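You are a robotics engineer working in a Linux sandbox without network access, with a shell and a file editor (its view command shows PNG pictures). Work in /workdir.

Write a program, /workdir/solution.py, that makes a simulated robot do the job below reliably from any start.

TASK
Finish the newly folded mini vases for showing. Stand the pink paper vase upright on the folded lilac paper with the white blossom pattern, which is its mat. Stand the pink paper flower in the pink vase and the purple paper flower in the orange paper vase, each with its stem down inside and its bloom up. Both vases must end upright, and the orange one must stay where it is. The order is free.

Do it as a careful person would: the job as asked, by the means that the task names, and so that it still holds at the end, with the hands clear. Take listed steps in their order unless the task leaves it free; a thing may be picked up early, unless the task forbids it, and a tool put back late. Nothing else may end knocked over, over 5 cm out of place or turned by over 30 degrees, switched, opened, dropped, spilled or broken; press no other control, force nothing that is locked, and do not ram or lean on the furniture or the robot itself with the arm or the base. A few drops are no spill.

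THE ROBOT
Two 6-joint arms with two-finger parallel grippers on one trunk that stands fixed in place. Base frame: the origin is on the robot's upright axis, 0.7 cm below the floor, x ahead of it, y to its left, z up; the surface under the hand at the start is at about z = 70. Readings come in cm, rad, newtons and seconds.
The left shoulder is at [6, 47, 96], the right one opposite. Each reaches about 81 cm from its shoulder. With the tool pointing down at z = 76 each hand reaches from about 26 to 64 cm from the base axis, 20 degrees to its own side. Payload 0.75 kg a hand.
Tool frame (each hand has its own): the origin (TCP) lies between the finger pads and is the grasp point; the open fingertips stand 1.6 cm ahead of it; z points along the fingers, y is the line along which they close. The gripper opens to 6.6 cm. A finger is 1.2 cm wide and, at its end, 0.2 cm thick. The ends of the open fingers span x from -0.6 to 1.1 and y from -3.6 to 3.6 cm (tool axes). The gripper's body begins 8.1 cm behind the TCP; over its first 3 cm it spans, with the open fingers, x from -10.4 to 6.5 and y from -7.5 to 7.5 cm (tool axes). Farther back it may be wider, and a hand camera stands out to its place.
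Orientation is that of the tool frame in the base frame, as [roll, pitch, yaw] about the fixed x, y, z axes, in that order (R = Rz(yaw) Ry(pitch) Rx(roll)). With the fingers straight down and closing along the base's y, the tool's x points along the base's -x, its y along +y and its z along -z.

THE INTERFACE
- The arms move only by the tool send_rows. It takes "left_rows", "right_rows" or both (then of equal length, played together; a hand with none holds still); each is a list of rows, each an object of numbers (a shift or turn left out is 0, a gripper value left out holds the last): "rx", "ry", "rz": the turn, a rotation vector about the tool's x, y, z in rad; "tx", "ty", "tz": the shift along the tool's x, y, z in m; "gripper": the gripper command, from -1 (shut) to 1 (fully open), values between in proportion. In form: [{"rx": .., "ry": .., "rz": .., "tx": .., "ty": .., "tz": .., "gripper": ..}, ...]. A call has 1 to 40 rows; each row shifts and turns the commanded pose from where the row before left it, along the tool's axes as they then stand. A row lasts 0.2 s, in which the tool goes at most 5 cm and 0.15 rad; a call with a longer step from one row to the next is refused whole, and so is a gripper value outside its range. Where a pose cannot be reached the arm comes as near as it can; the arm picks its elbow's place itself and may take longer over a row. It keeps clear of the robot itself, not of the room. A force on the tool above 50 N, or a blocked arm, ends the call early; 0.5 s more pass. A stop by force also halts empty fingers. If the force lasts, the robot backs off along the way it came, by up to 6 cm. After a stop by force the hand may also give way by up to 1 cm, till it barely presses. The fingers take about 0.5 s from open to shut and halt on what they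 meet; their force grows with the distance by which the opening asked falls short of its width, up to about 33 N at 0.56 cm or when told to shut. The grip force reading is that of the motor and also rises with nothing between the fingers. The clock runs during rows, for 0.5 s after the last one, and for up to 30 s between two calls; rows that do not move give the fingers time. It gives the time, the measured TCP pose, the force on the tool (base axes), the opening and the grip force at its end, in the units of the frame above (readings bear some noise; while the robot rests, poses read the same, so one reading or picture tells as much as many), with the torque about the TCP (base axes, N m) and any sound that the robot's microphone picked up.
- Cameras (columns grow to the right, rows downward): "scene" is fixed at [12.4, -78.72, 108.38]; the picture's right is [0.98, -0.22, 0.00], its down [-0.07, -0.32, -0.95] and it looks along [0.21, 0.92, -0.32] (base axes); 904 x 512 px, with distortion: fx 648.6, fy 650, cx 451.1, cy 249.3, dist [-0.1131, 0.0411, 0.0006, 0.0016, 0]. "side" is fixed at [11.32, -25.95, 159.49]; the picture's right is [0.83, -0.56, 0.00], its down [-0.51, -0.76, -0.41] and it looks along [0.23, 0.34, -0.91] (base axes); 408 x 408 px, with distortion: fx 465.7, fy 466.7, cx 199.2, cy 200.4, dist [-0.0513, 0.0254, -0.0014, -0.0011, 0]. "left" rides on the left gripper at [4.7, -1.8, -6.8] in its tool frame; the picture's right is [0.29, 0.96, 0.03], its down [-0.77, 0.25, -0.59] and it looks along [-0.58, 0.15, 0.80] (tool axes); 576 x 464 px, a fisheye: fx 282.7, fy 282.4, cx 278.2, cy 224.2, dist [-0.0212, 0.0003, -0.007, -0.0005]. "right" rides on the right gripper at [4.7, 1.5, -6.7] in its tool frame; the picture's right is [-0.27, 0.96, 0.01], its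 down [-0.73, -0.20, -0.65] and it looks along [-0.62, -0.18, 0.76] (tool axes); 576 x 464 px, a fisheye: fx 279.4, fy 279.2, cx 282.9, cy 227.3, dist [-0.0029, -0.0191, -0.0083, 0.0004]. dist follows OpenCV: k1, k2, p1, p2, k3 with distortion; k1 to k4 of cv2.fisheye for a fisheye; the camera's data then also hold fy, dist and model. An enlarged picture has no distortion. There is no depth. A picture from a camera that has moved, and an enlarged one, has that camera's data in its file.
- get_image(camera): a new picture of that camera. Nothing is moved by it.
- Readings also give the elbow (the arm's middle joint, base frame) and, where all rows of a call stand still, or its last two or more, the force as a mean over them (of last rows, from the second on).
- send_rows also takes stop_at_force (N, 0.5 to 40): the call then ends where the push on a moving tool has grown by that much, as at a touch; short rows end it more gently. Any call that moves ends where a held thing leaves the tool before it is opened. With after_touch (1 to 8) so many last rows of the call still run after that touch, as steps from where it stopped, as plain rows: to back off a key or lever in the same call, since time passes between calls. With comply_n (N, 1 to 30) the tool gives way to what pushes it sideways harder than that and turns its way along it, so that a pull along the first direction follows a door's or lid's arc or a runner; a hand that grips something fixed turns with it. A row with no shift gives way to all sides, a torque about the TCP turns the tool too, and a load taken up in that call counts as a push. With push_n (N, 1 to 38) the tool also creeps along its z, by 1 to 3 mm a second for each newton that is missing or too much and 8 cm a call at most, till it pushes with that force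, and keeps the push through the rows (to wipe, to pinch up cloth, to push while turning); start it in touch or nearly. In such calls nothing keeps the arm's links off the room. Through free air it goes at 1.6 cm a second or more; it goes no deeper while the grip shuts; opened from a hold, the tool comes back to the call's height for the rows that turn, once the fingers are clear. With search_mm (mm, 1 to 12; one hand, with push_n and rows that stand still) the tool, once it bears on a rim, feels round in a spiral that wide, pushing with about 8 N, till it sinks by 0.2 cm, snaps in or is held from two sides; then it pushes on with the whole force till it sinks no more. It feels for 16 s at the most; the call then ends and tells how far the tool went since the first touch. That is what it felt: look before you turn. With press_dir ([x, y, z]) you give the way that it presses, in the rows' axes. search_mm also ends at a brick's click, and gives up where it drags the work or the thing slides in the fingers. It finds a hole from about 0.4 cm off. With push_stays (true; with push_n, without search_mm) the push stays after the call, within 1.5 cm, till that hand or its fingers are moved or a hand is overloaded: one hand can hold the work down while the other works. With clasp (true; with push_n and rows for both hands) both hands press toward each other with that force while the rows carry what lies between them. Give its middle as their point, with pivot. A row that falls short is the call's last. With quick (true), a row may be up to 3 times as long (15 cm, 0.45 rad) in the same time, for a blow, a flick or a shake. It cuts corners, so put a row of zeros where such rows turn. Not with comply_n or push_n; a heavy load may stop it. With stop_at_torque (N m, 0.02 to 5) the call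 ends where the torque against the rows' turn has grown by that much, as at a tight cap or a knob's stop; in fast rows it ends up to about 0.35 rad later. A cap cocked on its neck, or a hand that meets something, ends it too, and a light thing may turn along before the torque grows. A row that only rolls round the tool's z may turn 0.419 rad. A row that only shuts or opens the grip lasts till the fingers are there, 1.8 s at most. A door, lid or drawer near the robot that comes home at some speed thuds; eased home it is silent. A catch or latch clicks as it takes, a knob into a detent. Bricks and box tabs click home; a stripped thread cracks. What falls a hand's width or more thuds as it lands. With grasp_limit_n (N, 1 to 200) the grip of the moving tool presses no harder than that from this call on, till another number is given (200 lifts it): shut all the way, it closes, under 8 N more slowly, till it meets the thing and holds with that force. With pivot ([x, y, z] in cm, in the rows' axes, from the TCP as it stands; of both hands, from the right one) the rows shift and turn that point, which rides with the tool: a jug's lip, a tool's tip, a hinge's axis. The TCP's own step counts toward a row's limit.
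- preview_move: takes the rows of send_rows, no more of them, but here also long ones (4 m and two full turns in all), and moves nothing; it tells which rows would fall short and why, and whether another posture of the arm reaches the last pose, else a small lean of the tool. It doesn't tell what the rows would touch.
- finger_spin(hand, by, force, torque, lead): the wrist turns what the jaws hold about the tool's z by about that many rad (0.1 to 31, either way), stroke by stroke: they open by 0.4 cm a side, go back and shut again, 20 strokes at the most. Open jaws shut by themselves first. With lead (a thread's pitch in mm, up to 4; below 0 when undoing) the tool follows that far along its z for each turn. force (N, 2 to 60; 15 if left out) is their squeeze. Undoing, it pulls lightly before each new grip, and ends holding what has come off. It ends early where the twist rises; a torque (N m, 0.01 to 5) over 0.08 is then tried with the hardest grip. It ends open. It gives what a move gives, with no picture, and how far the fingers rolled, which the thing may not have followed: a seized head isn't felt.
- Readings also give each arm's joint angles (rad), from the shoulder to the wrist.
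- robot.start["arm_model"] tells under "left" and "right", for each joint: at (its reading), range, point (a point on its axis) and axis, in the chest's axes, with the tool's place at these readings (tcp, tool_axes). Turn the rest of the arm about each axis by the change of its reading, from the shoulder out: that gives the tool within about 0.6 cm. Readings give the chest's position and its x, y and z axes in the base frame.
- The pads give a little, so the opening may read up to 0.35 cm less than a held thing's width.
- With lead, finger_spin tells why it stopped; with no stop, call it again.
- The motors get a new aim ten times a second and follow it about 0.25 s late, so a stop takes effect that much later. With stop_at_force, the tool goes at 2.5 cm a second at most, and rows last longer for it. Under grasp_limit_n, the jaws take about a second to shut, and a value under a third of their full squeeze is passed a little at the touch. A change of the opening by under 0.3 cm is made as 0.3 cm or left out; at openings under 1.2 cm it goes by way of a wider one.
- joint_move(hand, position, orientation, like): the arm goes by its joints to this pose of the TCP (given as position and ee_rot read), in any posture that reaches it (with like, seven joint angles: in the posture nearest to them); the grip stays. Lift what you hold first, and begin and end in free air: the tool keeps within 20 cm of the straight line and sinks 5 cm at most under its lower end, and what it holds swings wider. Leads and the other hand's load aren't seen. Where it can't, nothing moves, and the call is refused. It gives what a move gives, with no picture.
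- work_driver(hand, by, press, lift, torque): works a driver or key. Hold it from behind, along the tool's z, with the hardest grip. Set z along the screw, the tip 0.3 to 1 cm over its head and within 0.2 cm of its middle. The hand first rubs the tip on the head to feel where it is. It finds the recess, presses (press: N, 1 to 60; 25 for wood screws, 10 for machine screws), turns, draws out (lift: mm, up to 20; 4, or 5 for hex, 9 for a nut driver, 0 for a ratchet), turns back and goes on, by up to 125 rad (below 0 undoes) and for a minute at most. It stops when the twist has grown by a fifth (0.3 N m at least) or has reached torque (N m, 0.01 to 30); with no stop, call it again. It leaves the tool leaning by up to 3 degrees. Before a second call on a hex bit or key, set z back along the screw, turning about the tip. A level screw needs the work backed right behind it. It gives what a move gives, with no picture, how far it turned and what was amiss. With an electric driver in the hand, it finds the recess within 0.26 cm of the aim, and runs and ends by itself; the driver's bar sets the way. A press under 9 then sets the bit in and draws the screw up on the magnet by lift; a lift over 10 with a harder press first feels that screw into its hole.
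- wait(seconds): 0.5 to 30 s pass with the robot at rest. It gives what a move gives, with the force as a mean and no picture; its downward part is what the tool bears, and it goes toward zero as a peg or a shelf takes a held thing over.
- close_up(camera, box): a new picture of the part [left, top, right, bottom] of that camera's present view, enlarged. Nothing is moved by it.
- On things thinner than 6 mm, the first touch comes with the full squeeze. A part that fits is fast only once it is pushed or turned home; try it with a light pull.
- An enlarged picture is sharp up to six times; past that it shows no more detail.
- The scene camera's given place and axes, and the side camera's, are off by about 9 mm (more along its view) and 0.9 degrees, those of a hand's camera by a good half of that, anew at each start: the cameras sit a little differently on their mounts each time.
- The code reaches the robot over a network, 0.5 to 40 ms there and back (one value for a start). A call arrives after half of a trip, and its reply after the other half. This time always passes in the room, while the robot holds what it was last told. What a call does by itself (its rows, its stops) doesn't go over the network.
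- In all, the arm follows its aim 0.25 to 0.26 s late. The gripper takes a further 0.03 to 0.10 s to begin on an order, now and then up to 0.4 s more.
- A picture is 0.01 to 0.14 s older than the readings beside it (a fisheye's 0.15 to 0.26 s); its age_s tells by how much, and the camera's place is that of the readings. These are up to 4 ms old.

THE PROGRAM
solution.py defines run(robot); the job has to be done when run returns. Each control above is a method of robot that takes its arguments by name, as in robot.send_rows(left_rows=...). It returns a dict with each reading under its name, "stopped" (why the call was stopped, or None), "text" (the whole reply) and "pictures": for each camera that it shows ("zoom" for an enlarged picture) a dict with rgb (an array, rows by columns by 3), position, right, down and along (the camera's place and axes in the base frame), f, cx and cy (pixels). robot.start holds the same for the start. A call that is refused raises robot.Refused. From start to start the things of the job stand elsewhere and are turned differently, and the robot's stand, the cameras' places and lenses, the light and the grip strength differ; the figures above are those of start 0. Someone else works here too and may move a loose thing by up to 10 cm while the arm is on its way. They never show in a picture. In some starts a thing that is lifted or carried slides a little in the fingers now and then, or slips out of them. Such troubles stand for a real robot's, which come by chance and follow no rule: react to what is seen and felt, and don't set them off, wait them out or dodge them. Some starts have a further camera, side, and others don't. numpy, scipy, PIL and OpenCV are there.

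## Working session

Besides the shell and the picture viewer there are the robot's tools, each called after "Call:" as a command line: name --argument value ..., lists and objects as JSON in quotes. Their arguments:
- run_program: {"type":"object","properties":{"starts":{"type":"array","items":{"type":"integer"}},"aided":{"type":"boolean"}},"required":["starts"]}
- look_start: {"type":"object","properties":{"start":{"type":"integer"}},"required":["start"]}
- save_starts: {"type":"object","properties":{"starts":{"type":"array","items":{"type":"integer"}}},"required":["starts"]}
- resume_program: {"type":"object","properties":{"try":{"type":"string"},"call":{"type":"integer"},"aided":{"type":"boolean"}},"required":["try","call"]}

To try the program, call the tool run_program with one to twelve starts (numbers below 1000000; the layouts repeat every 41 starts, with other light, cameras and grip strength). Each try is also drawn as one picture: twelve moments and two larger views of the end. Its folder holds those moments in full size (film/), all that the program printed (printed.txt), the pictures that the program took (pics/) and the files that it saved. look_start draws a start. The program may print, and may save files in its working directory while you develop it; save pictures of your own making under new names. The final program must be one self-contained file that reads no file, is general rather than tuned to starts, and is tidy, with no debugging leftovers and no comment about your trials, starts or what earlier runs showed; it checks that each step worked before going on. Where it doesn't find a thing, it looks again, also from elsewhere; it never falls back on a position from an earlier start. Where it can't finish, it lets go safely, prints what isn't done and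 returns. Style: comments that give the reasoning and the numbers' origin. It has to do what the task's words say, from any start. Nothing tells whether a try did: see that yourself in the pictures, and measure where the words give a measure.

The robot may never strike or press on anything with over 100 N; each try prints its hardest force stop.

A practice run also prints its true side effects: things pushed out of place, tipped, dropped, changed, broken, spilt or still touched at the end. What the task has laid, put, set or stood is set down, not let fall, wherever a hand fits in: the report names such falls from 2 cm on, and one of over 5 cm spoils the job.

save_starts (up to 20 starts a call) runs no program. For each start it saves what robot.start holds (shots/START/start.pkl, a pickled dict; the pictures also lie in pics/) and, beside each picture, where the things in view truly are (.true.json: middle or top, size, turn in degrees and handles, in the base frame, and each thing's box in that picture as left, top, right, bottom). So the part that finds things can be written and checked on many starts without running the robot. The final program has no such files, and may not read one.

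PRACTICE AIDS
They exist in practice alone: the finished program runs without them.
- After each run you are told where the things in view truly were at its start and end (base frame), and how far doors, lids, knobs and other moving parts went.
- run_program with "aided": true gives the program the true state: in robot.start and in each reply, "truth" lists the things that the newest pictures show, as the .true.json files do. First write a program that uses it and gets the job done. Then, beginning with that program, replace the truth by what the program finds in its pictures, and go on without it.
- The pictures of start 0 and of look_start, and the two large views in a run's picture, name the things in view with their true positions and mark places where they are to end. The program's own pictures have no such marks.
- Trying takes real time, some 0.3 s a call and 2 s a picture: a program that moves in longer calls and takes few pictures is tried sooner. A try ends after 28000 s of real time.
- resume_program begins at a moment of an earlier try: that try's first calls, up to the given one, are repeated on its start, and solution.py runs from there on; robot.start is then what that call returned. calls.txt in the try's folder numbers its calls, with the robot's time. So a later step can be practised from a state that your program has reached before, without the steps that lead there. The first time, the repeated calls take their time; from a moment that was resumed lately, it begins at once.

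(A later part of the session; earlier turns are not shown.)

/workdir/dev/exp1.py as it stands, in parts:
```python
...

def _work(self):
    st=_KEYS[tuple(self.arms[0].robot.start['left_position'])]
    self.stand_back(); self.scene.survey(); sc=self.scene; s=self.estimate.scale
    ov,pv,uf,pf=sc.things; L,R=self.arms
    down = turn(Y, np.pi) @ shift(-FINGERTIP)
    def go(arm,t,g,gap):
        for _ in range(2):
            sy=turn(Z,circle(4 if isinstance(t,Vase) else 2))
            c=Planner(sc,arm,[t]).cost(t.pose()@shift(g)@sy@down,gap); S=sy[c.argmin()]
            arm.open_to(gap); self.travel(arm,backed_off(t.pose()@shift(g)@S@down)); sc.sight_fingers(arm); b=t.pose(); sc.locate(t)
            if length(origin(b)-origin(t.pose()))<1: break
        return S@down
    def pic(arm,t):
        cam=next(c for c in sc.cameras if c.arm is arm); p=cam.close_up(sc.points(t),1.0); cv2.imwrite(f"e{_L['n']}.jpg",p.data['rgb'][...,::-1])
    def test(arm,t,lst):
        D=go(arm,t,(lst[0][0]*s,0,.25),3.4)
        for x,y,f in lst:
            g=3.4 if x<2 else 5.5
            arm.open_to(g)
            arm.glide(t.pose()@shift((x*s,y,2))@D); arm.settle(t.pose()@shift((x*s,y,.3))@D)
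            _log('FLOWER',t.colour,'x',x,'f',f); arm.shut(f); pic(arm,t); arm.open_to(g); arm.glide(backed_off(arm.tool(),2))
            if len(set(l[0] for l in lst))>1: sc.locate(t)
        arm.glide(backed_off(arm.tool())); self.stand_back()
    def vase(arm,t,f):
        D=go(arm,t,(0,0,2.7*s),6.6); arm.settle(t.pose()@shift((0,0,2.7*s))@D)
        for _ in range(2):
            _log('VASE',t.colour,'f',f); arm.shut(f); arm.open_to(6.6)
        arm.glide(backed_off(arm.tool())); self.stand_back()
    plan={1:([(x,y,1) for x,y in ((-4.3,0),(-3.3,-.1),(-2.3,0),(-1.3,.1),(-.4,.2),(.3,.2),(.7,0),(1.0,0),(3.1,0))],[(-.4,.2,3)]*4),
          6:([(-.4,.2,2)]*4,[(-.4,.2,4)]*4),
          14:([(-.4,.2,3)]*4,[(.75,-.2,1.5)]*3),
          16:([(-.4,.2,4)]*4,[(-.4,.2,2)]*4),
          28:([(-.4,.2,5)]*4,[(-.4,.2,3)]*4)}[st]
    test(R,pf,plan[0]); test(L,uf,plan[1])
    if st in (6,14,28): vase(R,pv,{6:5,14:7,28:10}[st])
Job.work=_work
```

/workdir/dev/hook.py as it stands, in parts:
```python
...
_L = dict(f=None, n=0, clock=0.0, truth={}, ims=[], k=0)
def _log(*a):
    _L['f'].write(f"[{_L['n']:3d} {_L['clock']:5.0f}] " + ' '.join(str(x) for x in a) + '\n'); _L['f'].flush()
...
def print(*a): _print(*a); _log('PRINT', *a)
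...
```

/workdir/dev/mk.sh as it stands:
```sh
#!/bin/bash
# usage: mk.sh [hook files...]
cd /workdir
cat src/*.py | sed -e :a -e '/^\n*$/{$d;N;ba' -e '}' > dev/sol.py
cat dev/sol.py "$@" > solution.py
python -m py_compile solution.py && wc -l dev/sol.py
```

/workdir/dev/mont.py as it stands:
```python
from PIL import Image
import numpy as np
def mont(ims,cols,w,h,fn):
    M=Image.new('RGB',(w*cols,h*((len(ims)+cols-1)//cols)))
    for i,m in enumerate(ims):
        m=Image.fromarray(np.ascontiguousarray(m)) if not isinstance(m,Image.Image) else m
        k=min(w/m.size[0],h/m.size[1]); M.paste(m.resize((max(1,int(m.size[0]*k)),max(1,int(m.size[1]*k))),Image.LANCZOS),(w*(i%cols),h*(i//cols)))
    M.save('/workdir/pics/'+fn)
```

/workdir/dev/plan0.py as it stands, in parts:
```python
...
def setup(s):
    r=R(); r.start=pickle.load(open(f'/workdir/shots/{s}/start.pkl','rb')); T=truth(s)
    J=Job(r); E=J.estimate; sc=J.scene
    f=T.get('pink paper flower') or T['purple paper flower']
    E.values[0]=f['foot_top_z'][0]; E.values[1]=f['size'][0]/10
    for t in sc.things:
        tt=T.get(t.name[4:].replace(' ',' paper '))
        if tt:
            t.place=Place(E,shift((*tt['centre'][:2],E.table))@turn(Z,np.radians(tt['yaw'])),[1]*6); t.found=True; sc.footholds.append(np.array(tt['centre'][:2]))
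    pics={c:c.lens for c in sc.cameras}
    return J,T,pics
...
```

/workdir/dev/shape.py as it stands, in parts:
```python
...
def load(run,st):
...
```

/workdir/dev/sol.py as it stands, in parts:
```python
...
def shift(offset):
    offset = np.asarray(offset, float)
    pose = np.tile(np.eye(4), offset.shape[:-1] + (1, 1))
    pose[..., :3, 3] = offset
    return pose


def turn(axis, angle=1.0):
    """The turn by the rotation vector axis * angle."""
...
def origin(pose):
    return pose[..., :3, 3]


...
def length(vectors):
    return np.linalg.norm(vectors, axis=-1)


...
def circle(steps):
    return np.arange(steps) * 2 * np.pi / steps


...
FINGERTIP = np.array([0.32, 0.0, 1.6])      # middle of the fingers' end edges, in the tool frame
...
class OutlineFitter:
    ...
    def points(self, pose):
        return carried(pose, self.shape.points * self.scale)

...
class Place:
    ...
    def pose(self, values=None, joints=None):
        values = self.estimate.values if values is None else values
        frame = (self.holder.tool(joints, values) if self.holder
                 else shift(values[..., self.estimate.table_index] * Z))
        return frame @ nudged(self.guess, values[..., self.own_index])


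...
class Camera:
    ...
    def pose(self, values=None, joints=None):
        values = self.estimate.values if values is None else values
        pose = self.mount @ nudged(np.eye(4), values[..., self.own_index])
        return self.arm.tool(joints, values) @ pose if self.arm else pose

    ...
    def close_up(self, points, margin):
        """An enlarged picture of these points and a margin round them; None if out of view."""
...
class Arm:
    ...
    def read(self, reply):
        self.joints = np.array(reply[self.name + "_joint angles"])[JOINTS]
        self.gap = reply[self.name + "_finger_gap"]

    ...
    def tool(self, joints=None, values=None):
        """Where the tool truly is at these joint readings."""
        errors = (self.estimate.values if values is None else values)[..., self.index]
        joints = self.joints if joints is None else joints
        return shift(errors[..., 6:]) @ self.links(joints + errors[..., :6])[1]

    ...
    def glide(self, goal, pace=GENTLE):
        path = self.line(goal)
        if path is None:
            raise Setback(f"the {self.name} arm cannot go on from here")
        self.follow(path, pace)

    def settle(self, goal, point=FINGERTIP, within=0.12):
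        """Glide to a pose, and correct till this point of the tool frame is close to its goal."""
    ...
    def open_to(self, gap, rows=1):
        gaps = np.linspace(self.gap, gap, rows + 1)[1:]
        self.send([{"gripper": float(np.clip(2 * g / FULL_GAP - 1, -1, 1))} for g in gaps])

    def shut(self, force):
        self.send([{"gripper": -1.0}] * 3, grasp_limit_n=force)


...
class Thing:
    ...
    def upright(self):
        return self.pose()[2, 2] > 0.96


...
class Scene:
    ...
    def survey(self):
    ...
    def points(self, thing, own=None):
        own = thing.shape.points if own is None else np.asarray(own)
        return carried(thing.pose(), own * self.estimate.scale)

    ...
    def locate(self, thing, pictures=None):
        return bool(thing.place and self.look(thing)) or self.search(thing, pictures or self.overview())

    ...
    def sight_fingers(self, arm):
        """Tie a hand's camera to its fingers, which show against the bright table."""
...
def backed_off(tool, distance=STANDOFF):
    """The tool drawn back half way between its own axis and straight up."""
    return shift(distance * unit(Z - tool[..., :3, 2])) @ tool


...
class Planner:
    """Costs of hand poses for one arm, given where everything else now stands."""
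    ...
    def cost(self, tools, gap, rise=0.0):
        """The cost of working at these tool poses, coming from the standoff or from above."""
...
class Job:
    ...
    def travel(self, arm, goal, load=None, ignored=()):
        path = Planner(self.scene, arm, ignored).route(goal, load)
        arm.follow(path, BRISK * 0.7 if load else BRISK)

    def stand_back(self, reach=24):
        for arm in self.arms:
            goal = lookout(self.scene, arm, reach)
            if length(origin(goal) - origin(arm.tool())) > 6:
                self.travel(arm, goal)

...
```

Call:
run_program --starts '[1,6,14,16,28]' --aided true

```text
start 1: the program ran to its end; ended at 271 s after 274 calls; force stops 0; side effects: pink flower broken; pink vase lies mostly off the cloth; picture: runs/010_start1/film.png
truly, at the start (base frame, cm): pink paper vase middle [32.7, -16.8, 74.6], turned -111.0 degrees; lilac blossom paper middle [55.5, -4.1, 72.1], its own corners [[59.3, 3.0, 72.0], [58.6, -11.5, 72.0], [58.6, -11.5, 72.0], [59.3, 3.0, 72.0]], 51% lying open; purple paper flower middle [32.8, 14.3, 72.5], turned -105.0 degrees; orange paper vase top [51.7, 11.2, 72.2], turned 7.0 degrees; pink paper flower middle [38.5, -29.8, 72.5], turned 81.0 degrees; pink paper vase top [32.7, -16.8, 72.2], turned -111.0 degrees; orange paper vase middle [51.7, 11.2, 74.6], turned 7.0 degrees; cotton swab middle [58.5, 8.0, 76.3], turned -22.0 degrees; cotton swab middle [58.0, 9.2, 75.9], turned -138.0 degrees; cotton swab middle [58.2, 8.3, 75.9], turned -47.0 degrees; cotton swab middle [58.2, 9.0, 75.9], turned -20.0 degrees; cotton swab middle [58.4, 8.4, 75.9], turned -91.0 degrees; cotton swab middle [58.8, 8.7, 75.9], turned -104.0 degrees; cotton swab middle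 [58.9, 8.0, 75.8], turned -130.0 degrees; cotton swab middle [59.0, 8.5, 75.8], turned -59.0 degrees; cotton swab middle [59.1, 8.7, 75.5], turned -90.0 degrees
truly, at the end (base frame, cm): pink paper vase middle [32.7, -16.8, 74.6], turned -111.0 degrees; lilac blossom paper middle [55.5, -4.1, 72.1], its own corners [[59.3, 3.0, 72.0], [58.6, -11.5, 72.0], [58.6, -11.5, 72.0], [59.3, 3.0, 72.0]], 51% lying open; purple paper flower middle [32.8, 14.3, 72.5], turned -106.0 degrees; orange paper vase top [51.7, 11.2, 72.2], turned 7.0 degrees; pink paper flower middle [37.3, -29.5, 72.5], turned 78.0 degrees; pink paper vase top [32.7, -16.8, 72.2], turned -111.0 degrees
truly, parts that move: ink pad lid turns from 0 (shut) to 120 (open) degrees: -0 at the start, -0 to -0 on the way, -0 at the end

start 6: the program ran to its end; ended at 173 s after 122 calls; force stops 0; side effects: pink vase is still touched; pink vase lies mostly off the cloth; picture: runs/010_start6/film.png
truly, at the start (base frame, cm): pink paper vase middle [31.0, -7.3, 79.6], turned -156.0 degrees; lilac blossom paper middle [65.4, -11.3, 76.8], its own corners [[68.7, -3.4, 76.6], [69.5, -18.8, 76.6], [69.5, -18.8, 76.7], [68.7, -3.4, 76.7]], 51% lying open; purple paper flower middle [43.9, 10.4, 77.2], turned 44.0 degrees; orange paper vase top [54.6, -1.8, 76.8], turned 149.0 degrees; pink paper flower middle [46.2, -22.1, 77.2], turned 56.0 degrees; pink paper vase top [31.0, -7.3, 76.8], turned -156.0 degrees; orange paper vase middle [54.6, -1.8, 79.6], turned 149.0 degrees; cotton swab middle [64.0, 4.6, 80.7], turned -102.0 degrees; cotton swab middle [64.4, 5.4, 80.7], turned 11.0 degrees; cotton swab middle [64.3, 4.6, 80.7], turned 16.0 degrees; cotton swab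 middle [64.9, 5.6, 80.7], turned -5.0 degrees; cotton swab middle [64.7, 4.0, 80.7], turned -11.0 degrees; cotton swab middle [64.9, 4.2, 80.7], turned -55.0 degrees; cotton swab middle [65.0, 4.7, 80.7], turned -68.0 degrees; cotton swab middle [65.2, 3.9, 81.1], turned 14.0 degrees; cotton swab middle [65.3, 4.6, 80.6], turned -23.0 degrees
truly, at the end (base frame, cm): pink paper vase middle [13.4, -23.4, 102.5], turned -149.0 degrees; lilac blossom paper middle [65.4, -11.3, 76.8], its own corners [[68.7, -3.4, 76.6], [69.5, -18.8, 76.6], [69.5, -18.8, 76.7], [68.7, -3.4, 76.7]], 51% lying open; purple paper flower middle [43.9, 10.4, 77.2], turned 44.0 degrees; orange paper vase top [54.6, -1.8, 76.8], turned 149.0 degrees; pink paper flower middle [49.5, -16.1, 77.2], turned 55.0 degrees; pink paper vase top [13.6, -22.8, 99.8], turned -149.0 degrees

start 14: the program crashed; ended at 138 s after 105 calls; force stops 0; side effects: purple flower broken; pink vase lies mostly off the cloth; picture: runs/010_start14/film.png
truly, at the start (base frame, cm): pink paper vase middle [40.3, -1.9, 74.0], turned 40.0 degrees; lilac blossom paper middle [55.2, -8.9, 71.4], its own corners [[59.4, -2.3, 71.3], [57.8, -16.3, 71.3], [57.8, -16.3, 71.3], [59.4, -2.3, 71.3]], 51% lying open; purple paper flower middle [37.9, 20.7, 71.8], turned -109.0 degrees; orange paper vase top [47.4, 1.4, 71.5], turned 144.0 degrees; pink paper flower middle [26.5, -14.5, 71.8], turned 34.0 degrees; pink paper vase top [40.3, -1.9, 71.5], turned 40.0 degrees; orange paper vase middle [47.4, 1.4, 74.0], turned 144.0 degrees; bone folder middle [53.5, -38.4, 71.6], turned 7.0 degrees; wooden plaque middle [38.8, -44.7, 71.5], turned -140.0 degrees; cotton swab middle [60.9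, 11.9, 75.1], turned -33.0 degrees; cotton swab middle [60.6, 13.0, 74.8], turned -150.0 degrees; cotton swab middle [60.6, 12.2, 74.8], turned -59.0 degrees; cotton swab middle [60.8, 12.8, 74.8], turned -31.0 degrees; cotton swab middle [60.9, 12.2, 74.8], turned -102.0 degrees; cotton swab middle [60.9, 12.0, 74.8], turned 14.0 degrees; cotton swab middle [61.1, 12.6, 74.8], turned -118.0 degrees
truly, at the end (base frame, cm): pink paper vase middle [40.3, -1.9, 74.0], turned 40.0 degrees; lilac blossom paper middle [55.2, -8.9, 71.4], its own corners [[59.4, -2.3, 71.3], [57.8, -16.3, 71.3], [57.8, -16.3, 71.3], [59.4, -2.3, 71.3]], 51% lying open; purple paper flower middle [39.2, 19.6, 71.6], turned -109.0 degrees; orange paper vase top [47.4, 1.4, 71.5], turned 144.0 degrees; pink paper flower middle [22.7, -21.0, 71.8], turned 33.0 degrees; pink paper vase top [40.3, -1.9, 71.5], turned 40.0 degrees; orange paper vase middle [47.4, 1.4, 74.0], turned 144.0 degrees; red origami paper middle [54.9, 34.7, 71.3], its own corners [[48.2, 42.0, 71.3], [47.6, 27.9, 71.6], [61.7, 27.3, 71.3], [62.3, 41.4, 71.6]], 100% lying open; cotton swab middle [60.6, 13.0, 74.8], turned -150.0 degrees; cotton swab middle [60.8, 12.8, 74.8], turned -31.0 degrees; cotton swab middle [60.6, 12.2, 74.8], turned -59.0 degrees; cotton swab middle [60.9, 12.2, 74.8], turned -102.0 degrees; cotton swab middle [61.1, 12.6, 74.8], turned -118.0 degrees; cotton swab middle [60.9, 11.9, 75.1], turned -33.0 degrees; cotton swab middle [60.9, 12.0, 74.8], turned 14.0 degrees; cotton swab middle [61.3, 13.2, 74.8], turned -36.0 degrees
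Traceback (most recent call last):
  File "solution.py", line 1439, in run
    try: _run(_Robot(robot))
         ~~~~^^^^^^^^^^^^^^^
  File "solution.py", line 1342, in run
    Job(robot).work()
    ~~~~~~~~~~~~~~~^^
  File "solution.py", line 1480, in _work
    test(R,pf,plan[0]); test(L,uf,plan[1])
                        ~~~~^^^^^^^^^^^^^^
  File "solution.py", line 1467, in test
    _log('FLOWER',t.colour,'x',x,'f',f); arm.shut(f); pic(arm,t); arm.open_to(g); arm.glide(backed_off(arm.tool(),2))
                                                                                  ~~~~~~~~~^^^^^^^^^^^^^^^^^^^^^^^^^^
  File "solution.py", line 689, in glide
    self.follow(path, pace)
    ~~~~~~~~~~~^^^^^^^^^^^^
  File "solution.py", line 661, in follow
    raise Setback(f"the {self.name} arm did not get where it was sent")
<run_path>.Setback: the left arm did not get where it was sent

start 16: the program ran to its end; ended at 154 s after 112 calls; force stops 0; side effects: pink vase lies mostly off the cloth; picture: runs/010_start16/film.png
truly, at the start (base frame, cm): pink paper vase middle [42.5, -3.2, 80.2], turned -63.0 degrees; lilac blossom paper middle [67.6, -15.0, 77.5], its own corners [[71.2, -7.2, 77.4], [71.4, -22.7, 77.4], [71.3, -22.7, 77.4], [71.2, -7.2, 77.4]], 51% lying open; purple paper flower middle [44.8, 7.9, 78.0], turned 53.0 degrees; orange paper vase top [53.0, 18.3, 77.6], turned 0.0 degrees; pink paper flower middle [43.8, -13.7, 78.0], turned -127.0 degrees; pink paper vase top [42.5, -3.2, 77.6], turned -63.0 degrees; orange paper vase middle [53.0, 18.3, 80.2], turned 0.0 degrees
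truly, at the end (base frame, cm): pink paper vase middle [42.5, -3.2, 80.2], turned -63.0 degrees; lilac blossom paper middle [67.6, -15.0, 77.5], its own corners [[71.2, -7.2, 77.4], [71.4, -22.7, 77.4], [71.3, -22.7, 77.4], [71.2, -7.2, 77.4]], 51% lying open; purple paper flower middle [45.2, 7.7, 78.0], turned 56.0 degrees; orange paper vase top [53.0, 18.3, 77.6], turned 0.0 degrees; pink paper flower middle [43.9, -13.8, 78.0], turned -128.0 degrees; pink paper vase top [42.5, -3.2, 77.6], turned -63.0 degrees; orange paper vase middle [53.0, 18.3, 80.2], turned 0.0 degrees

start 28: the program ran to its end; ended at 181 s after 131 calls; force stops 0; side effects: pink vase broken; purple flower broken; pink vase lies mostly off the cloth; picture: runs/010_start28/film.png
truly, at the start (base frame, cm): pink paper vase middle [33.6, -1.0, 71.3], turned -167.0 degrees; lilac blossom paper middle [51.7, -5.5, 68.8], its own corners [[55.4, 1.3, 68.7], [54.7, -12.6, 68.7], [54.6, -12.6, 68.7], [55.4, 1.3, 68.7]], 51% lying open; purple paper flower middle [25.1, 9.5, 69.2], turned -22.0 degrees; orange paper vase top [42.9, 8.9, 68.8], turned -58.0 degrees; pink paper flower middle [26.6, -14.3, 69.2], turned 11.0 degrees; pink paper vase top [33.6, -1.0, 68.8], turned -167.0 degrees; bone folder middle [46.1, -26.6, 68.9], turned -20.0 degrees; orange paper vase middle [42.9, 8.9, 71.3], turned -58.0 degrees; cotton swab middle [55.3, 16.2, 72.8], turned -26.0 degrees; cotton swab middle [55.0, 16.6, 72.4], turned -51.0 degrees; cotton swab middle [54.9, 17.4, 72.4], turned -142.0 degrees; cotton swab middle [55.1, 17.2, 72.4], turned -24.0 degrees; cotton swab middle [55.3, 16.6, 72.4], turned -94.0 degrees; cotton swab middle [55.4, 16.4, 72.4], turned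 22.0 degrees; cotton swab middle [55.4, 17.0, 72.5], turned -110.0 degrees; cotton swab middle [55.7, 16.9, 72.4], turned -108.0 degrees
truly, at the end (base frame, cm): pink paper vase middle [33.5, -1.0, 71.3], turned -167.0 degrees; lilac blossom paper middle [51.7, -5.5, 68.8], its own corners [[55.4, 1.3, 68.7], [54.7, -12.6, 68.7], [54.6, -12.6, 68.7], [55.4, 1.3, 68.7]], 51% lying open; purple paper flower middle [25.1, 9.5, 69.2], turned -28.0 degrees; orange paper vase top [42.9, 8.9, 68.8], turned -58.0 degrees; pink paper flower middle [26.8, -14.6, 69.2], turned 8.0 degrees; pink paper vase top [33.5, -1.0, 68.8], turned -167.0 degrees
truly, parts that move: ink pad lid turns from 0 (shut) to 120 (open) degrees: -0 at the start, -0 to -0 on the way, -0 at the end
```

```bash
cd /workdir; for s in 1 6 14 16 28; do echo $s; grep -E "VASE|FLOWER|PURPLE|shut|PRINT|STOP|TEXT|Error" runs/010_start$s/log.txt | cut -c12-200 | paste - - | sed 's/FLOWER//;s/shut//' | tr -s ' \t' ' ' | tr '\n' ';'; echo; tail -1 runs/010_start$s/log.txt; done; python - <<'E'
import sys,glob; sys.path.insert(0,'/workdir/dev')
from mont import *
k=lambda f:int(f.split('/e')[-1][:-4])
fs=sorted(glob.glob('/workdir/runs/010_start1/e*.jpg'),key=k)[:10]+sorted(glob.glob('/workdir/runs/010_start14/e*.jpg'),key=k)[4:6]
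mont([Image.open(f) for f in fs],6,260,210,'a.png')
E
```

```text
1
 pink x -4.3 f 1 gap 0.18 force 3.6; pink x -3.3 f 1 gap 0.47 force 3.1; pink x -2.3 f 1 gap 1.01 force 1.4; pink x -1.3 f 1 gap 1.26 force 1.7; pink x -0.4 f 1 gap 1.33 force 3.4; pink x 0.3 f 1 gap 1.33 force 3.7; pink x 0.7 f 1 gap 0.22 force 3.7; pink x 1.0 f 1 gap 0.25 force 1.3; pink x 3.1 f 1 gap 2.27 force 2.9; purple x -0.4 f 3 gap 2.56 force 3.1; purple x -0.4 f 3 gap 1.58 force 2.7; purple x -0.4 f 3 gap 1.55 force 2.6; purple x -0.4 f 3 gap 1.84 force 1.8;
[274   271] END real 341 cpu 63
6
 pink x -0.4 f 2 gap 0.03 force 0.1; pink x -0.4 f 2 gap 0.0 force 26.0; pink x -0.4 f 2 gap 0.03 force 0.0; pink x -0.4 f 2 gap 0.0 force 25.7; purple x -0.4 f 4 gap 2.35 force 3.2; purple x -0.4 f 4 gap 1.76 force 6.2; purple x -0.4 f 4 gap 2.86 force 4.5; purple x -0.4 f 4 gap 1.79 force 3.6; VASE pink f 5 gap 4.48 force 3.8; VASE pink f 5 gap 4.48 force 3.8;
[122   173] END real 177 cpu 17
14
 pink x -0.4 f 3 gap 0.0 force 14.3; pink x -0.4 f 3 gap 0.02 force 0.0; pink x -0.4 f 3 gap 0.0 force 25.8; pink x -0.4 f 3 gap 0.02 force 0.1; purple x 0.75 f 1.5 gap 0.24 force 3.9; purple x 0.75 f 1.5 gap 0.26 force 1.3; purple x 0.75 f 1.5 gap 3.41 force 0.9; TEXT ["left hand out of reach, approached as far as the arm can: row 1 (row 1: the arm can't take that pose from this posture; short by 0.0 cm and 0.052 rad)"] LOWER',t.colour,'x',x,'f',f); arm.(f); pic(arm,t); arm.open_to(g); arm.glide(backed_off(arm.tool(),2));
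[105   138] END real 147 cpu 16
16
 pink x -0.4 f 4 gap 1.66 force 4.5; pink x -0.4 f 4 gap 1.65 force 4.9; pink x -0.4 f 4 gap 1.65 force 5.1; pink x -0.4 f 4 gap 1.64 force 4.9; purple x -0.4 f 2 gap 1.68 force 2.6; purple x -0.4 f 2 gap 1.68 force 1.8; purple x -0.4 f 2 gap 1.87 force 1.4; purple x -0.4 f 2 gap 1.71 force 2.4;
[112   154] END real 152 cpu 16
28
 pink x -0.4 f 5 gap 1.63 force 4.0; pink x -0.4 f 5 gap 1.5 force 5.5; pink x -0.4 f 5 gap 1.43 force 6.3; pink x -0.4 f 5 gap 1.46 force 4.0; purple x -0.4 f 3 gap 1.6 force 3.5; purple x -0.4 f 3 gap 1.5 force 2.3; purple x -0.4 f 3 gap 1.43 force 2.3; purple x -0.4 f 3 gap 1.39 force 4.8; VASE pink f 10 gap 3.67 force 6.6; VASE pink f 10 TEXT ['heard: crack']; gap 3.3 force 7.2 ;
[131   181] END real 179 cpu 19
```

View /workdir/pics/a.png

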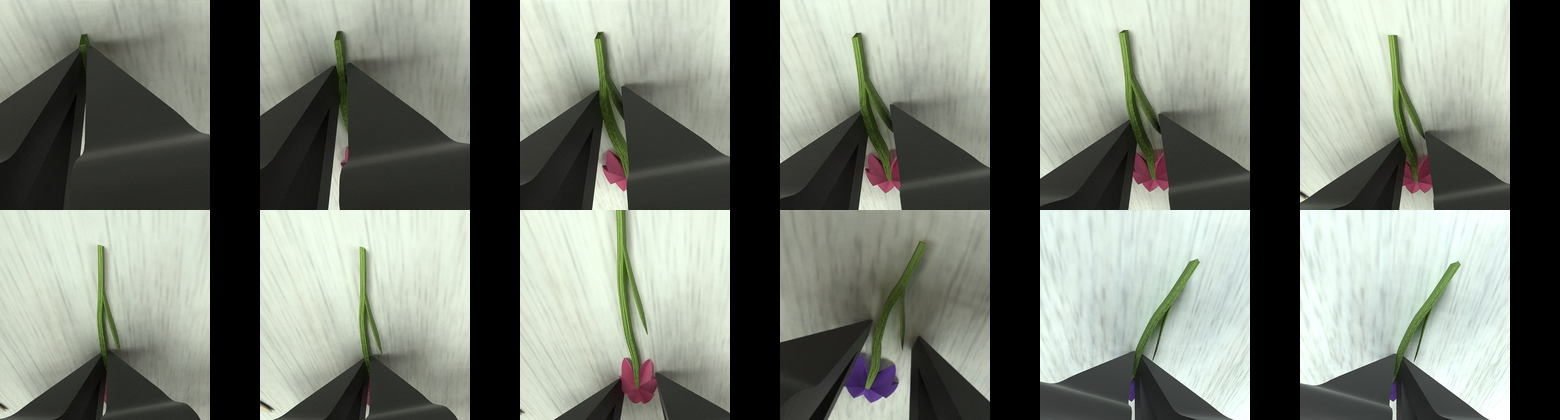

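```bash
cd /workdir && tail -12 runs/010_start6/log.txt | cut -c1-200; tail -12 runs/010_start6/calls.txt | tr '\n' ';'; echo; grep -A22 "travel left" runs/010_start14/log.txt | tail -23 | grep -v "^ " | cut -c1-220; grep -B3 -A1 "FLOWER purple" runs/010_start28/log.txt | cut -c1-200;  cat > solution.py <<'E'
def run(robot):
    print(robot.start['text'][:1500])
    r=robot.get_image(camera='side')
    for t in r['truth']:
        if 'flower' in t['name']: print(t)
E
```

```text
[102   140]   travel left [20.2, 27.6, 104.0] off [-0.09, 0.32, 0.62] q [0.96, -0.52, 2.12, -0.06, 1.38, -0.05]
[103   143]   travel right [14.1, -24.4, 104.0] off [0.14, -0.3, -0.25] q [1.26, -0.47, 2.1, -0.06, 1.45, 0.66]
[105   147]   travel right [31.6, -7.4, 88.2] off [0.08, -0.09, -0.34] q [0.97, 0.52, 1.44, 0.04, 1.25, 0.5]
[106   147]   fingers #106:1.00/1.00 [np.float64(0.3)]
[110   147]   note pink vase True [#107:0.93/0.93 #108:0.99/0.99 #109:- #110:-] err scene:0.5 right:0.6 of 2 at [31.4, -7.6, 79.6] tilt 0 TRUE off [0.4, -0.3, -0.0] tilt 0
[116   159]   settle 6 calls; off [-0.08, -0.14, -0.17] F [-9.2, -12.3, 1.2]
[116   159] VASE pink f 5
[117   162]   shut gap 4.48 force 3.8
[118   163] VASE pink f 5
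[119   166]   shut gap 4.48 force 3.8
[122   173]   travel right [14.1, -24.4, 104.0] off [0.07, -0.24, 0.26] q [1.26, -0.48, 2.09, -0.05, 1.45, 0.66]
[122   173] END real 177 cpu 17
111 152.8 s send_rows;112 154.2 s send_rows;113 155.5 s send_rows;114 156.8 s send_rows;115 158.1 s send_rows;116 159.4 s send_rows;117 162.5 s send_rows;118 163.4 s send_rows;119 166.4 s send_rows;120 167.3 s send_rows;121 170.1 s send_rows;122 173.2 s send_rows;
[ 66    85]   travel left [37.2, 20.0, 80.3] off [0.04, 0.01, 0.06] q [0.72, 0.46, 1.84, -0.02, 0.83, -1.19]
[ 67    85]   fingers #67:1.00/1.00 [np.float64(0.4)]
[ 71    85]   note purple flower True [#68:0.83/0.83 #69:- #70:0.93/0.93 #71:0.11/0.96] err scene:0.5 left:1.0 of 2 at [37.6, 20.8, 71.9] tilt 0 TRUE off [-0.3, 0.1, 0.1] tilt 0
[ 77    94]   settle 4 calls; off [-0.01, -0.03, -0.02] F [10.3, -8.6, -7.5]
[ 77    94] FLOWER purple x 0.75 f 1.5
[ 78    98]   shut gap 0.24 force 3.9
[ 88   110]   settle 5 calls; off [0.01, -0.01, -0.02] F [-3.7, 2.1, 5.0]
[ 88   110] FLOWER purple x 0.75 f 1.5
[ 89   113]   shut gap 0.26 force 1.3
[100   128]   settle 6 calls; off [0.22, -0.19, 0.29] F [-5.0, 6.2, 17.5]
[100   128] FLOWER purple x 0.75 f 1.5
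[101   134]   shut gap 3.41 force 0.9
[103   135] TEXT ["left hand out of reach, approached as far as the arm can: row 1 (row 1: the arm can't take that pose from this posture; short by 0.0 cm and 0.052 rad)"]
[105   138] Traceback (most recent call last):
[ 69    85]   fingers #69:1.00/1.00 [np.float64(0.4)]
[ 73    85]   note purple flower True [#70:0.93/0.93 #71:- #72:0.88/0.90 #73:0.29/0.91] err scene:0.8 left:1.4 of 2 at [25.5, 9.8, 69.2] tilt 0 TRUE off [0.4, 0.3, 0.0] tilt 0
[ 79    95]   settle 4 calls; off [-0.06, -0.03, -0.05] F [5.6, -9.3, -8.4]
[ 79    95] FLOWER purple x -0.4 f 3
[ 80    97]   shut gap 1.6 force 3.5
[ 88   107]   settle 3 calls; off [-0.0, -0.01, -0.02] F [-3.9, 10.1, 6.1]
[ 88   107] FLOWER purple x -0.4 f 3
[ 89   110]   shut gap 1.5 force 2.3
[ 95   116]   settle 1 calls; off [0.08, 0.08, 0.03] F [-4.3, 8.0, 6.8]
[ 95   116] FLOWER purple x -0.4 f 3
[ 96   119]   shut gap 1.43 force 2.3
[105   130]   settle 4 calls; off [0.07, 0.05, -0.01] F [-4.7, 8.4, 4.6]
[105   130] FLOWER purple x -0.4 f 3
[106   132]   shut gap 1.39 force 4.8
```

Call:
resume_program --try "008_start1" --call 203 --aided true

```text
start 1: the program ran to its end; ended at 179 s after 1 calls; force stops 0; side effects: purple flower is still touched; picture: runs/011_start1/film.png
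truly, at the start (base frame, cm): pink paper vase middle [32.7, -16.8, 74.6], turned -111.0 degrees; lilac blossom paper middle [55.5, -4.1, 72.1], its own corners [[59.3, 3.0, 72.0], [58.6, -11.5, 72.0], [58.6, -11.5, 72.0], [59.3, 3.0, 72.0]], 51% lying open; purple paper flower middle [32.8, 14.3, 72.5], turned -105.0 degrees; orange paper vase top [51.7, 11.2, 72.2], turned 7.0 degrees; pink paper flower middle [38.5, -29.8, 72.5], turned 81.0 degrees; pink paper vase top [32.7, -16.8, 72.2], turned -111.0 degrees; orange paper vase middle [51.7, 11.2, 74.6], turned 7.0 degrees; cotton swab middle [58.5, 8.0, 76.3], turned -22.0 degrees; cotton swab middle [58.0, 9.2, 75.9], turned -138.0 degrees; cotton swab middle [58.2, 8.3, 75.9], turned -47.0 degrees; cotton swab middle [58.2, 9.0, 75.9], turned -20.0 degrees; cotton swab middle [58.4, 8.4, 75.9], turned -91.0 degrees; cotton swab middle [58.8, 8.7, 75.9], turned -104.0 degrees; cotton swab middle [58.9, 8.0, 75.8], turned -130.0 degrees; cotton swab middle [59.0, 8.5, 75.8], turned -59.0 degrees; cotton swab middle [59.1, 8.7, 75.5], turned -90.0 degrees
truly, at the end (base frame, cm): pink paper vase middle [54.6, -4.0, 74.7], turned 132.0 degrees; lilac blossom paper middle [55.5, -4.1, 72.0], its own corners [[59.3, 3.0, 72.0], [58.6, -11.5, 72.0], [58.6, -11.5, 72.1], [59.3, 3.0, 72.0]], 51% lying open; purple paper flower middle [32.4, 14.3, 72.5], turned -110.0 degrees; orange paper vase top [51.7, 11.2, 72.2], turned 7.0 degrees; pink paper flower middle [54.5, -3.3, 76.8], turned 103.0 degrees; pink paper vase top [54.5, -4.0, 72.3], turned 132.0 degrees; orange paper vase middle [51.7, 11.2, 74.6], turned 7.0 degrees; cotton swab middle [58.0, 9.2, 75.9], turned -138.0 degrees; cotton swab middle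 [58.4, 8.4, 75.9], turned -91.0 degrees; cotton swab middle [58.5, 8.0, 76.3], turned -22.0 degrees; red paper vase middle [58.9, 8.6, 74.2], turned -81.0 degrees; cotton swab middle [58.8, 8.7, 75.9], turned -104.0 degrees; cotton swab middle [59.1, 8.7, 75.5], turned -90.0 degrees; cotton swab middle [59.2, 8.4, 75.6], turned -65.0 degrees; beige paper flower middle [65.0, 8.6, 77.4], turned -43.0 degrees; red origami paper middle [52.2, 40.6, 72.0], its own corners [[44.8, 47.7, 72.0], [45.1, 33.2, 72.3], [59.6, 33.5, 72.0], [59.3, 48.0, 72.3]], 100% lying open
truly, parts that move: ink pad lid turns from 0 (shut) to 120 (open) degrees: -0 at the start, -0 to -0 on the way, -0 at the end
clock: 179.2
left_position: [31.32, 13.17, 73.28]
left_ee_rot: [-3.063, -0.417, 1.333]
left_ft_force: [7.9, -14.1, -2.5]
left_mean force: [7.83, -14.4, -5.13]
left_wrist_torque: [0.36, 0.05, 0.03]
left_finger_gap: 1.48
left_grip_force: 5.1
left_joint angles: [1.035, 0.848, 0.0, 1.449, -0.244, 1.215, -0.628]
left_elbow: [19.5, 24.29, 111.4]
right_position: [20.21, -28.22, 104.42]
right_ee_rot: [3.082, 0.203, -2.28]
right_ft_force: [1.9, 0.5, -8.1]
right_mean force: [2.31, 1.2, -8.69]
right_wrist_torque: [0.38, -0.19, -0.01]
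right_finger_gap: 3.17
right_grip_force: 0.0
right_joint angles: [0.874, -0.545, 0.0, 2.143, 0.059, 1.342, -0.003]
right_elbow: [-0.69, -54.99, 124.71]
left joints allow a turn about the tool's z of: [2.443, -3.665]
chest position: [0.01, -0.01, 96.0]
chest axes: [[1.0, 0.0, 0.0], [0.0, 1.0, 0.0], [0.0, 0.0, 1.0]]
{'name': 'purple paper flower', 'centre': [32.4, 14.3, 72.5], 'size': [9.9, 3.7, 1.1], 'yaw': -110.0, 'tilt': 0, 'foot_top_z': [72.0, 73.1]}
{'name': 'pink paper flower', 'centre': [54.5, -3.3, 76.8], 'size': [9.9, 3.7, 1.1], 'yaw': 103.0, 'tilt': 68, 'foot_top_z': [71.7, 81.9]}
```

```bash
cd /workdir && cat > solution.py <<'E'
def run(robot):
    print(robot.start['left_finger_gap'], robot.start['left_grip_force'])
E
ls runs/010_start6/film; python - <<'E'
import sys,glob; sys.path.insert(0,'/workdir/dev')
from mont import *
a=Image.open('/workdir/runs/010_start6/film.png').crop((0,400,1280,1000)); b=Image.open('/workdir/runs/010_start14/film.png').crop((0,600,1280,1000))
M=Image.new('RGB',(1280,1000)); M.paste(a,(0,0)); M.paste(b,(0,600)); M.save('/workdir/pics/a.png')
E
```

```text
00_0s.png
01_9s.png
02_28s.png
03_39s.png
04_50s.png
05_70s.png
06_84s.png
07_102s.png
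08_119s.png
09_133s.png
10_162s.png
11_173s.png
```

Call:
resume_program --try "008_start1" --call 241

```text
start 1: the program ran to its end; ended at 211 s after 0 calls; force stops 0; side effects: purple flower broken; purple flower is still touched; picture: runs/012_start1/film.png
truly, at the start (base frame, cm): pink paper vase middle [32.7, -16.8, 74.6], turned -111.0 degrees; lilac blossom paper middle [55.5, -4.1, 72.1], its own corners [[59.3, 3.0, 72.0], [58.6, -11.5, 72.0], [58.6, -11.5, 72.0], [59.3, 3.0, 72.0]], 51% lying open; purple paper flower middle [32.8, 14.3, 72.5], turned -105.0 degrees; orange paper vase top [51.7, 11.2, 72.2], turned 7.0 degrees; pink paper flower middle [38.5, -29.8, 72.5], turned 81.0 degrees; pink paper vase top [32.7, -16.8, 72.2], turned -111.0 degrees; orange paper vase middle [51.7, 11.2, 74.6], turned 7.0 degrees; cotton swab middle [58.5, 8.0, 76.3], turned -22.0 degrees; cotton swab middle [58.0, 9.2, 75.9], turned -138.0 degrees; cotton swab middle [58.2, 8.3, 75.9], turned -47.0 degrees; cotton swab middle [58.2, 9.0, 75.9], turned -20.0 degrees; cotton swab middle [58.4, 8.4, 75.9], turned -91.0 degrees; cotton swab middle [58.8, 8.7, 75.9], turned -104.0 degrees; cotton swab middle [58.9, 8.0, 75.8], turned -130.0 degrees; cotton swab middle [59.0, 8.5, 75.8], turned -59.0 degrees; cotton swab middle [59.1, 8.7, 75.5], turned -90.0 degrees
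truly, at the end (base frame, cm): pink paper vase middle [54.6, -4.0, 74.7], turned 132.0 degrees; lilac blossom paper middle [55.5, -4.1, 72.0], its own corners [[59.3, 3.0, 72.0], [58.6, -11.5, 72.0], [58.6, -11.5, 72.1], [59.3, 3.0, 72.0]], 51% lying open; purple paper flower middle [51.5, 10.9, 77.8], turned -146.0 degrees; orange paper vase top [51.7, 11.2, 72.2], turned 7.0 degrees; pink paper flower middle [54.5, -3.3, 76.8], turned 103.0 degrees; pink paper vase top [54.5, -4.0, 72.3], turned 132.0 degrees; orange paper vase middle [51.7, 11.2, 74.6], turned 7.0 degrees; cotton swab middle [58.0, 9.2, 75.9], turned -138.0 degrees; cotton swab middle [58.4, 8.4, 75.9], turned -91.0 degrees; cotton swab middle [58.5, 8.0, 76.3], turned -22.0 degrees; cotton swab middle [58.8, 8.7, 75.9], turned -104.0 degrees; cotton swab middle [59.1, 8.7, 75.5], turned -90.0 degrees; cotton swab middle [59.2, 8.4, 75.6], turned -65.0 degrees; red paper vase middle [58.9, 8.6, 74.2], turned -81.0 degrees; beige paper flower middle [65.0, 8.6, 77.4], turned -43.0 degrees; yellow paper flower middle [66.5, 8.4, 77.3], turned -38.0 degrees
1.37 6.4
```

View /workdir/pics/a.png

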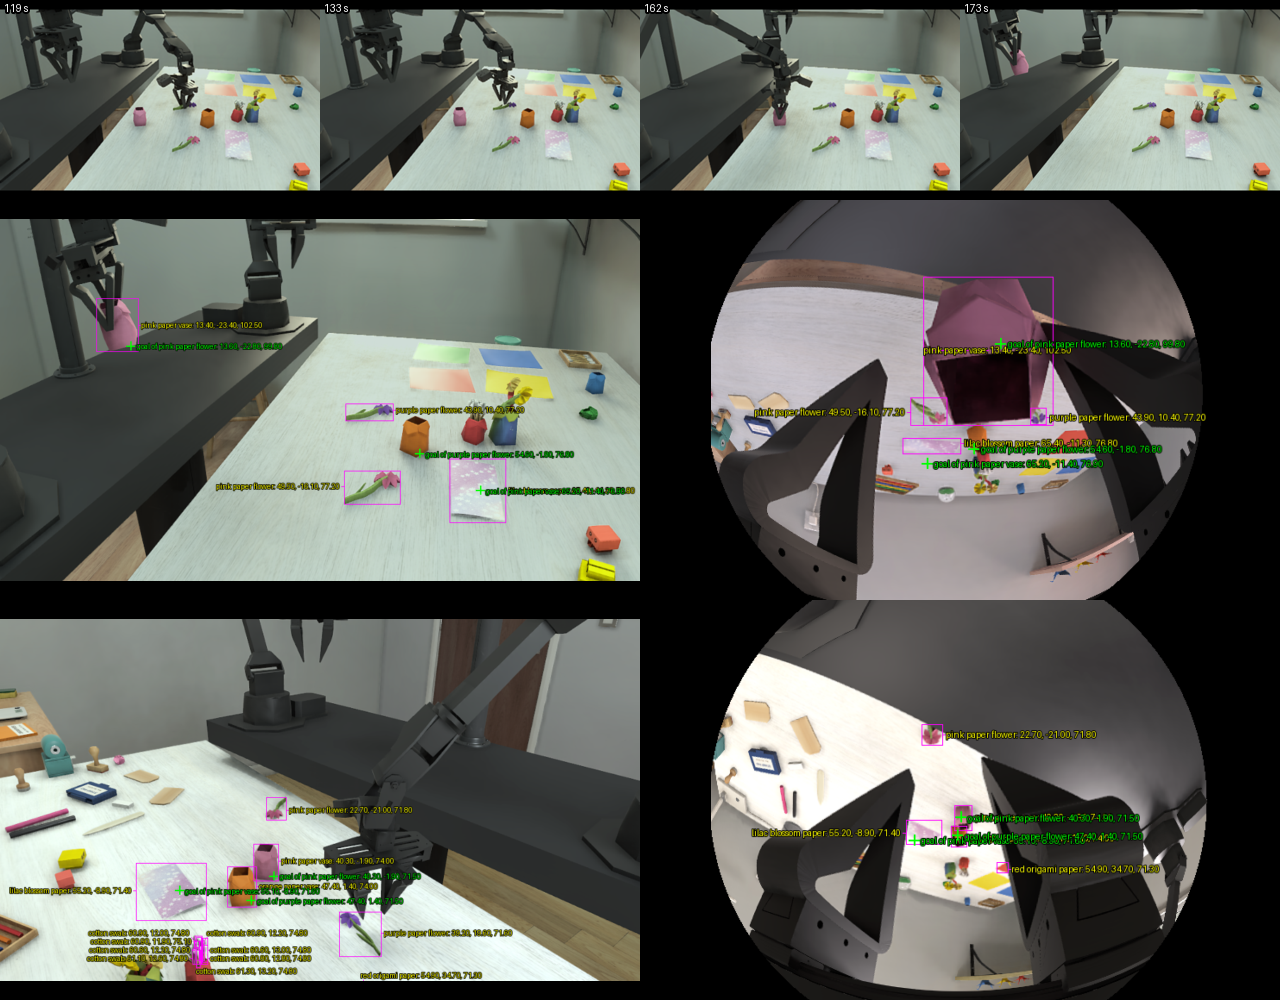

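```bash
cd /workdir && python - <<'E'
import pickle
keys={tuple(pickle.load(open(f'shots/{s}/start.pkl','rb'))['left_position']):s for s in (1,6,14,16,28,9,2,3)}
open('dev/exp1.py','w').write(f'''
_KEYS={keys}
'''+'''
def _work(self):
    robot=self.arms[0].robot
    st=_KEYS[tuple(robot.start['left_position'])]
    self.stand_back(); self.scene.survey(); sc=self.scene; s=self.estimate.scale
    ov,pv,uf,pf=sc.things; L,R=self.arms
    down = turn(Y, np.pi) @ shift(-FINGERTIP)
    def tr(arm,t):
        robot.get_image(camera=arm.name); return np.array(_L['truth'][t.name[4:].replace(' ',' paper ')]['centre'])
    def test(arm,t,g,f,n,lean=0):
        gap=6.6 if isinstance(t,Vase) else 3.4
        sy=turn(Y,lean)@turn(Z,circle(4 if isinstance(t,Vase) else 2))
        for _ in range(3):
            c=Planner(sc,arm,[t]).cost(t.pose()@shift(g)@sy@down,gap); G=shift(g)@sy[c.argmin()]@down
            arm.open_to(gap); self.travel(arm,backed_off(t.pose()@G)); sc.sight_fingers(arm); b=t.pose(); sc.locate(t)
            if length(origin(b)-origin(t.pose()))>1: continue
            arm.glide(backed_off(t.pose()@G,1.5)); sc.locate(t)
            if length(origin(b)-origin(t.pose()))<1: break
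            arm.glide(backed_off(arm.tool()))
        for i in range(n):
            arm.glide(backed_off(t.pose()@G,2 if gap<6 else 4)); arm.settle(t.pose()@G,within=.15); P=arm.tool()
            arm.shut(f); g0=arm.gap; f0=_L['last'][arm.name+'_grip_force']; c0=tr(arm,t)
            arm.glide(shift(2*Z)@P); arm.read(robot.wait(seconds=5)); g1=arm.gap; c1=tr(arm,t)
            arm.settle(shift(.1*Z)@P,within=.2); c2=tr(arm,t)
            arm.open_to(gap,1 if i%2 else 4); c3=tr(arm,t)
            arm.glide(shift((2 if gap<6 else 4)*Z)@P); c4=tr(arm,t)
            _log('CYC',t.name[4:],f'f{f} gap {g0} {g1} F {f0} lift {(c1-c0)[2]:.1f} open {length(c3-c2):.1f} up {length(c4-c3):.1f}')
            if (c4-c3)[2]>1:
                cam=next(c for c in sc.cameras if c.arm is arm); p=cam.close_up(sc.points(t),1.0); cv2.imwrite(f"e{_L['n']}.jpg",p.data['rgb'][...,::-1])
                p=sc.cameras[0].close_up(sc.points(t),1.0); cv2.imwrite(f"e{_L['n']}.jpg",p.data['rgb'][...,::-1])
                robot.wait(seconds=20); _log('CYC   after wait',(tr(arm,t)-c3)[2].round(1))
                arm.glide(shift(-.1*Z)@P if gap<6 else shift(-1*Z)@P); arm.glide(shift((2 if gap<6 else 4)*Z)@P); d=(tr(arm,t)-c3)[2]; _log('CYC   after press',d.round(1))
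                if d>1: break
            if not sc.locate(t) or not t.upright(): break
        arm.glide(backed_off(arm.tool())); self.stand_back()
    A=lambda x,y=.25:(x*s,y*s,.3)
    V=(0,0,2.7*s)
    plan={1:[(R,pf,A(.1),1,10),(L,uf,A(.1),2,10),(R,pv,V,1,10)],
          16:[(R,pf,A(.8,-.2),1,10),(L,uf,A(-.6),1.5,10),(R,pv,V,2,10)],
          6:[(R,pf,A(0),3,10),(L,uf,(0,.25,.45),1.5,10,.4),(R,pv,V,5,10)],
          28:[(R,pf,A(-.3),2,10),(L,uf,A(.8,-.2),1,2),(R,pv,V,3,10)]}[st]
    for p in plan:
        try: test(*p)
        except Setback as e: _log('CYC setback',e); self.stand_back()
Job.work=_work
''')
E
dev/mk.sh dev/hook.py dev/exp1.py
```

```text
1342 dev/sol.py
```

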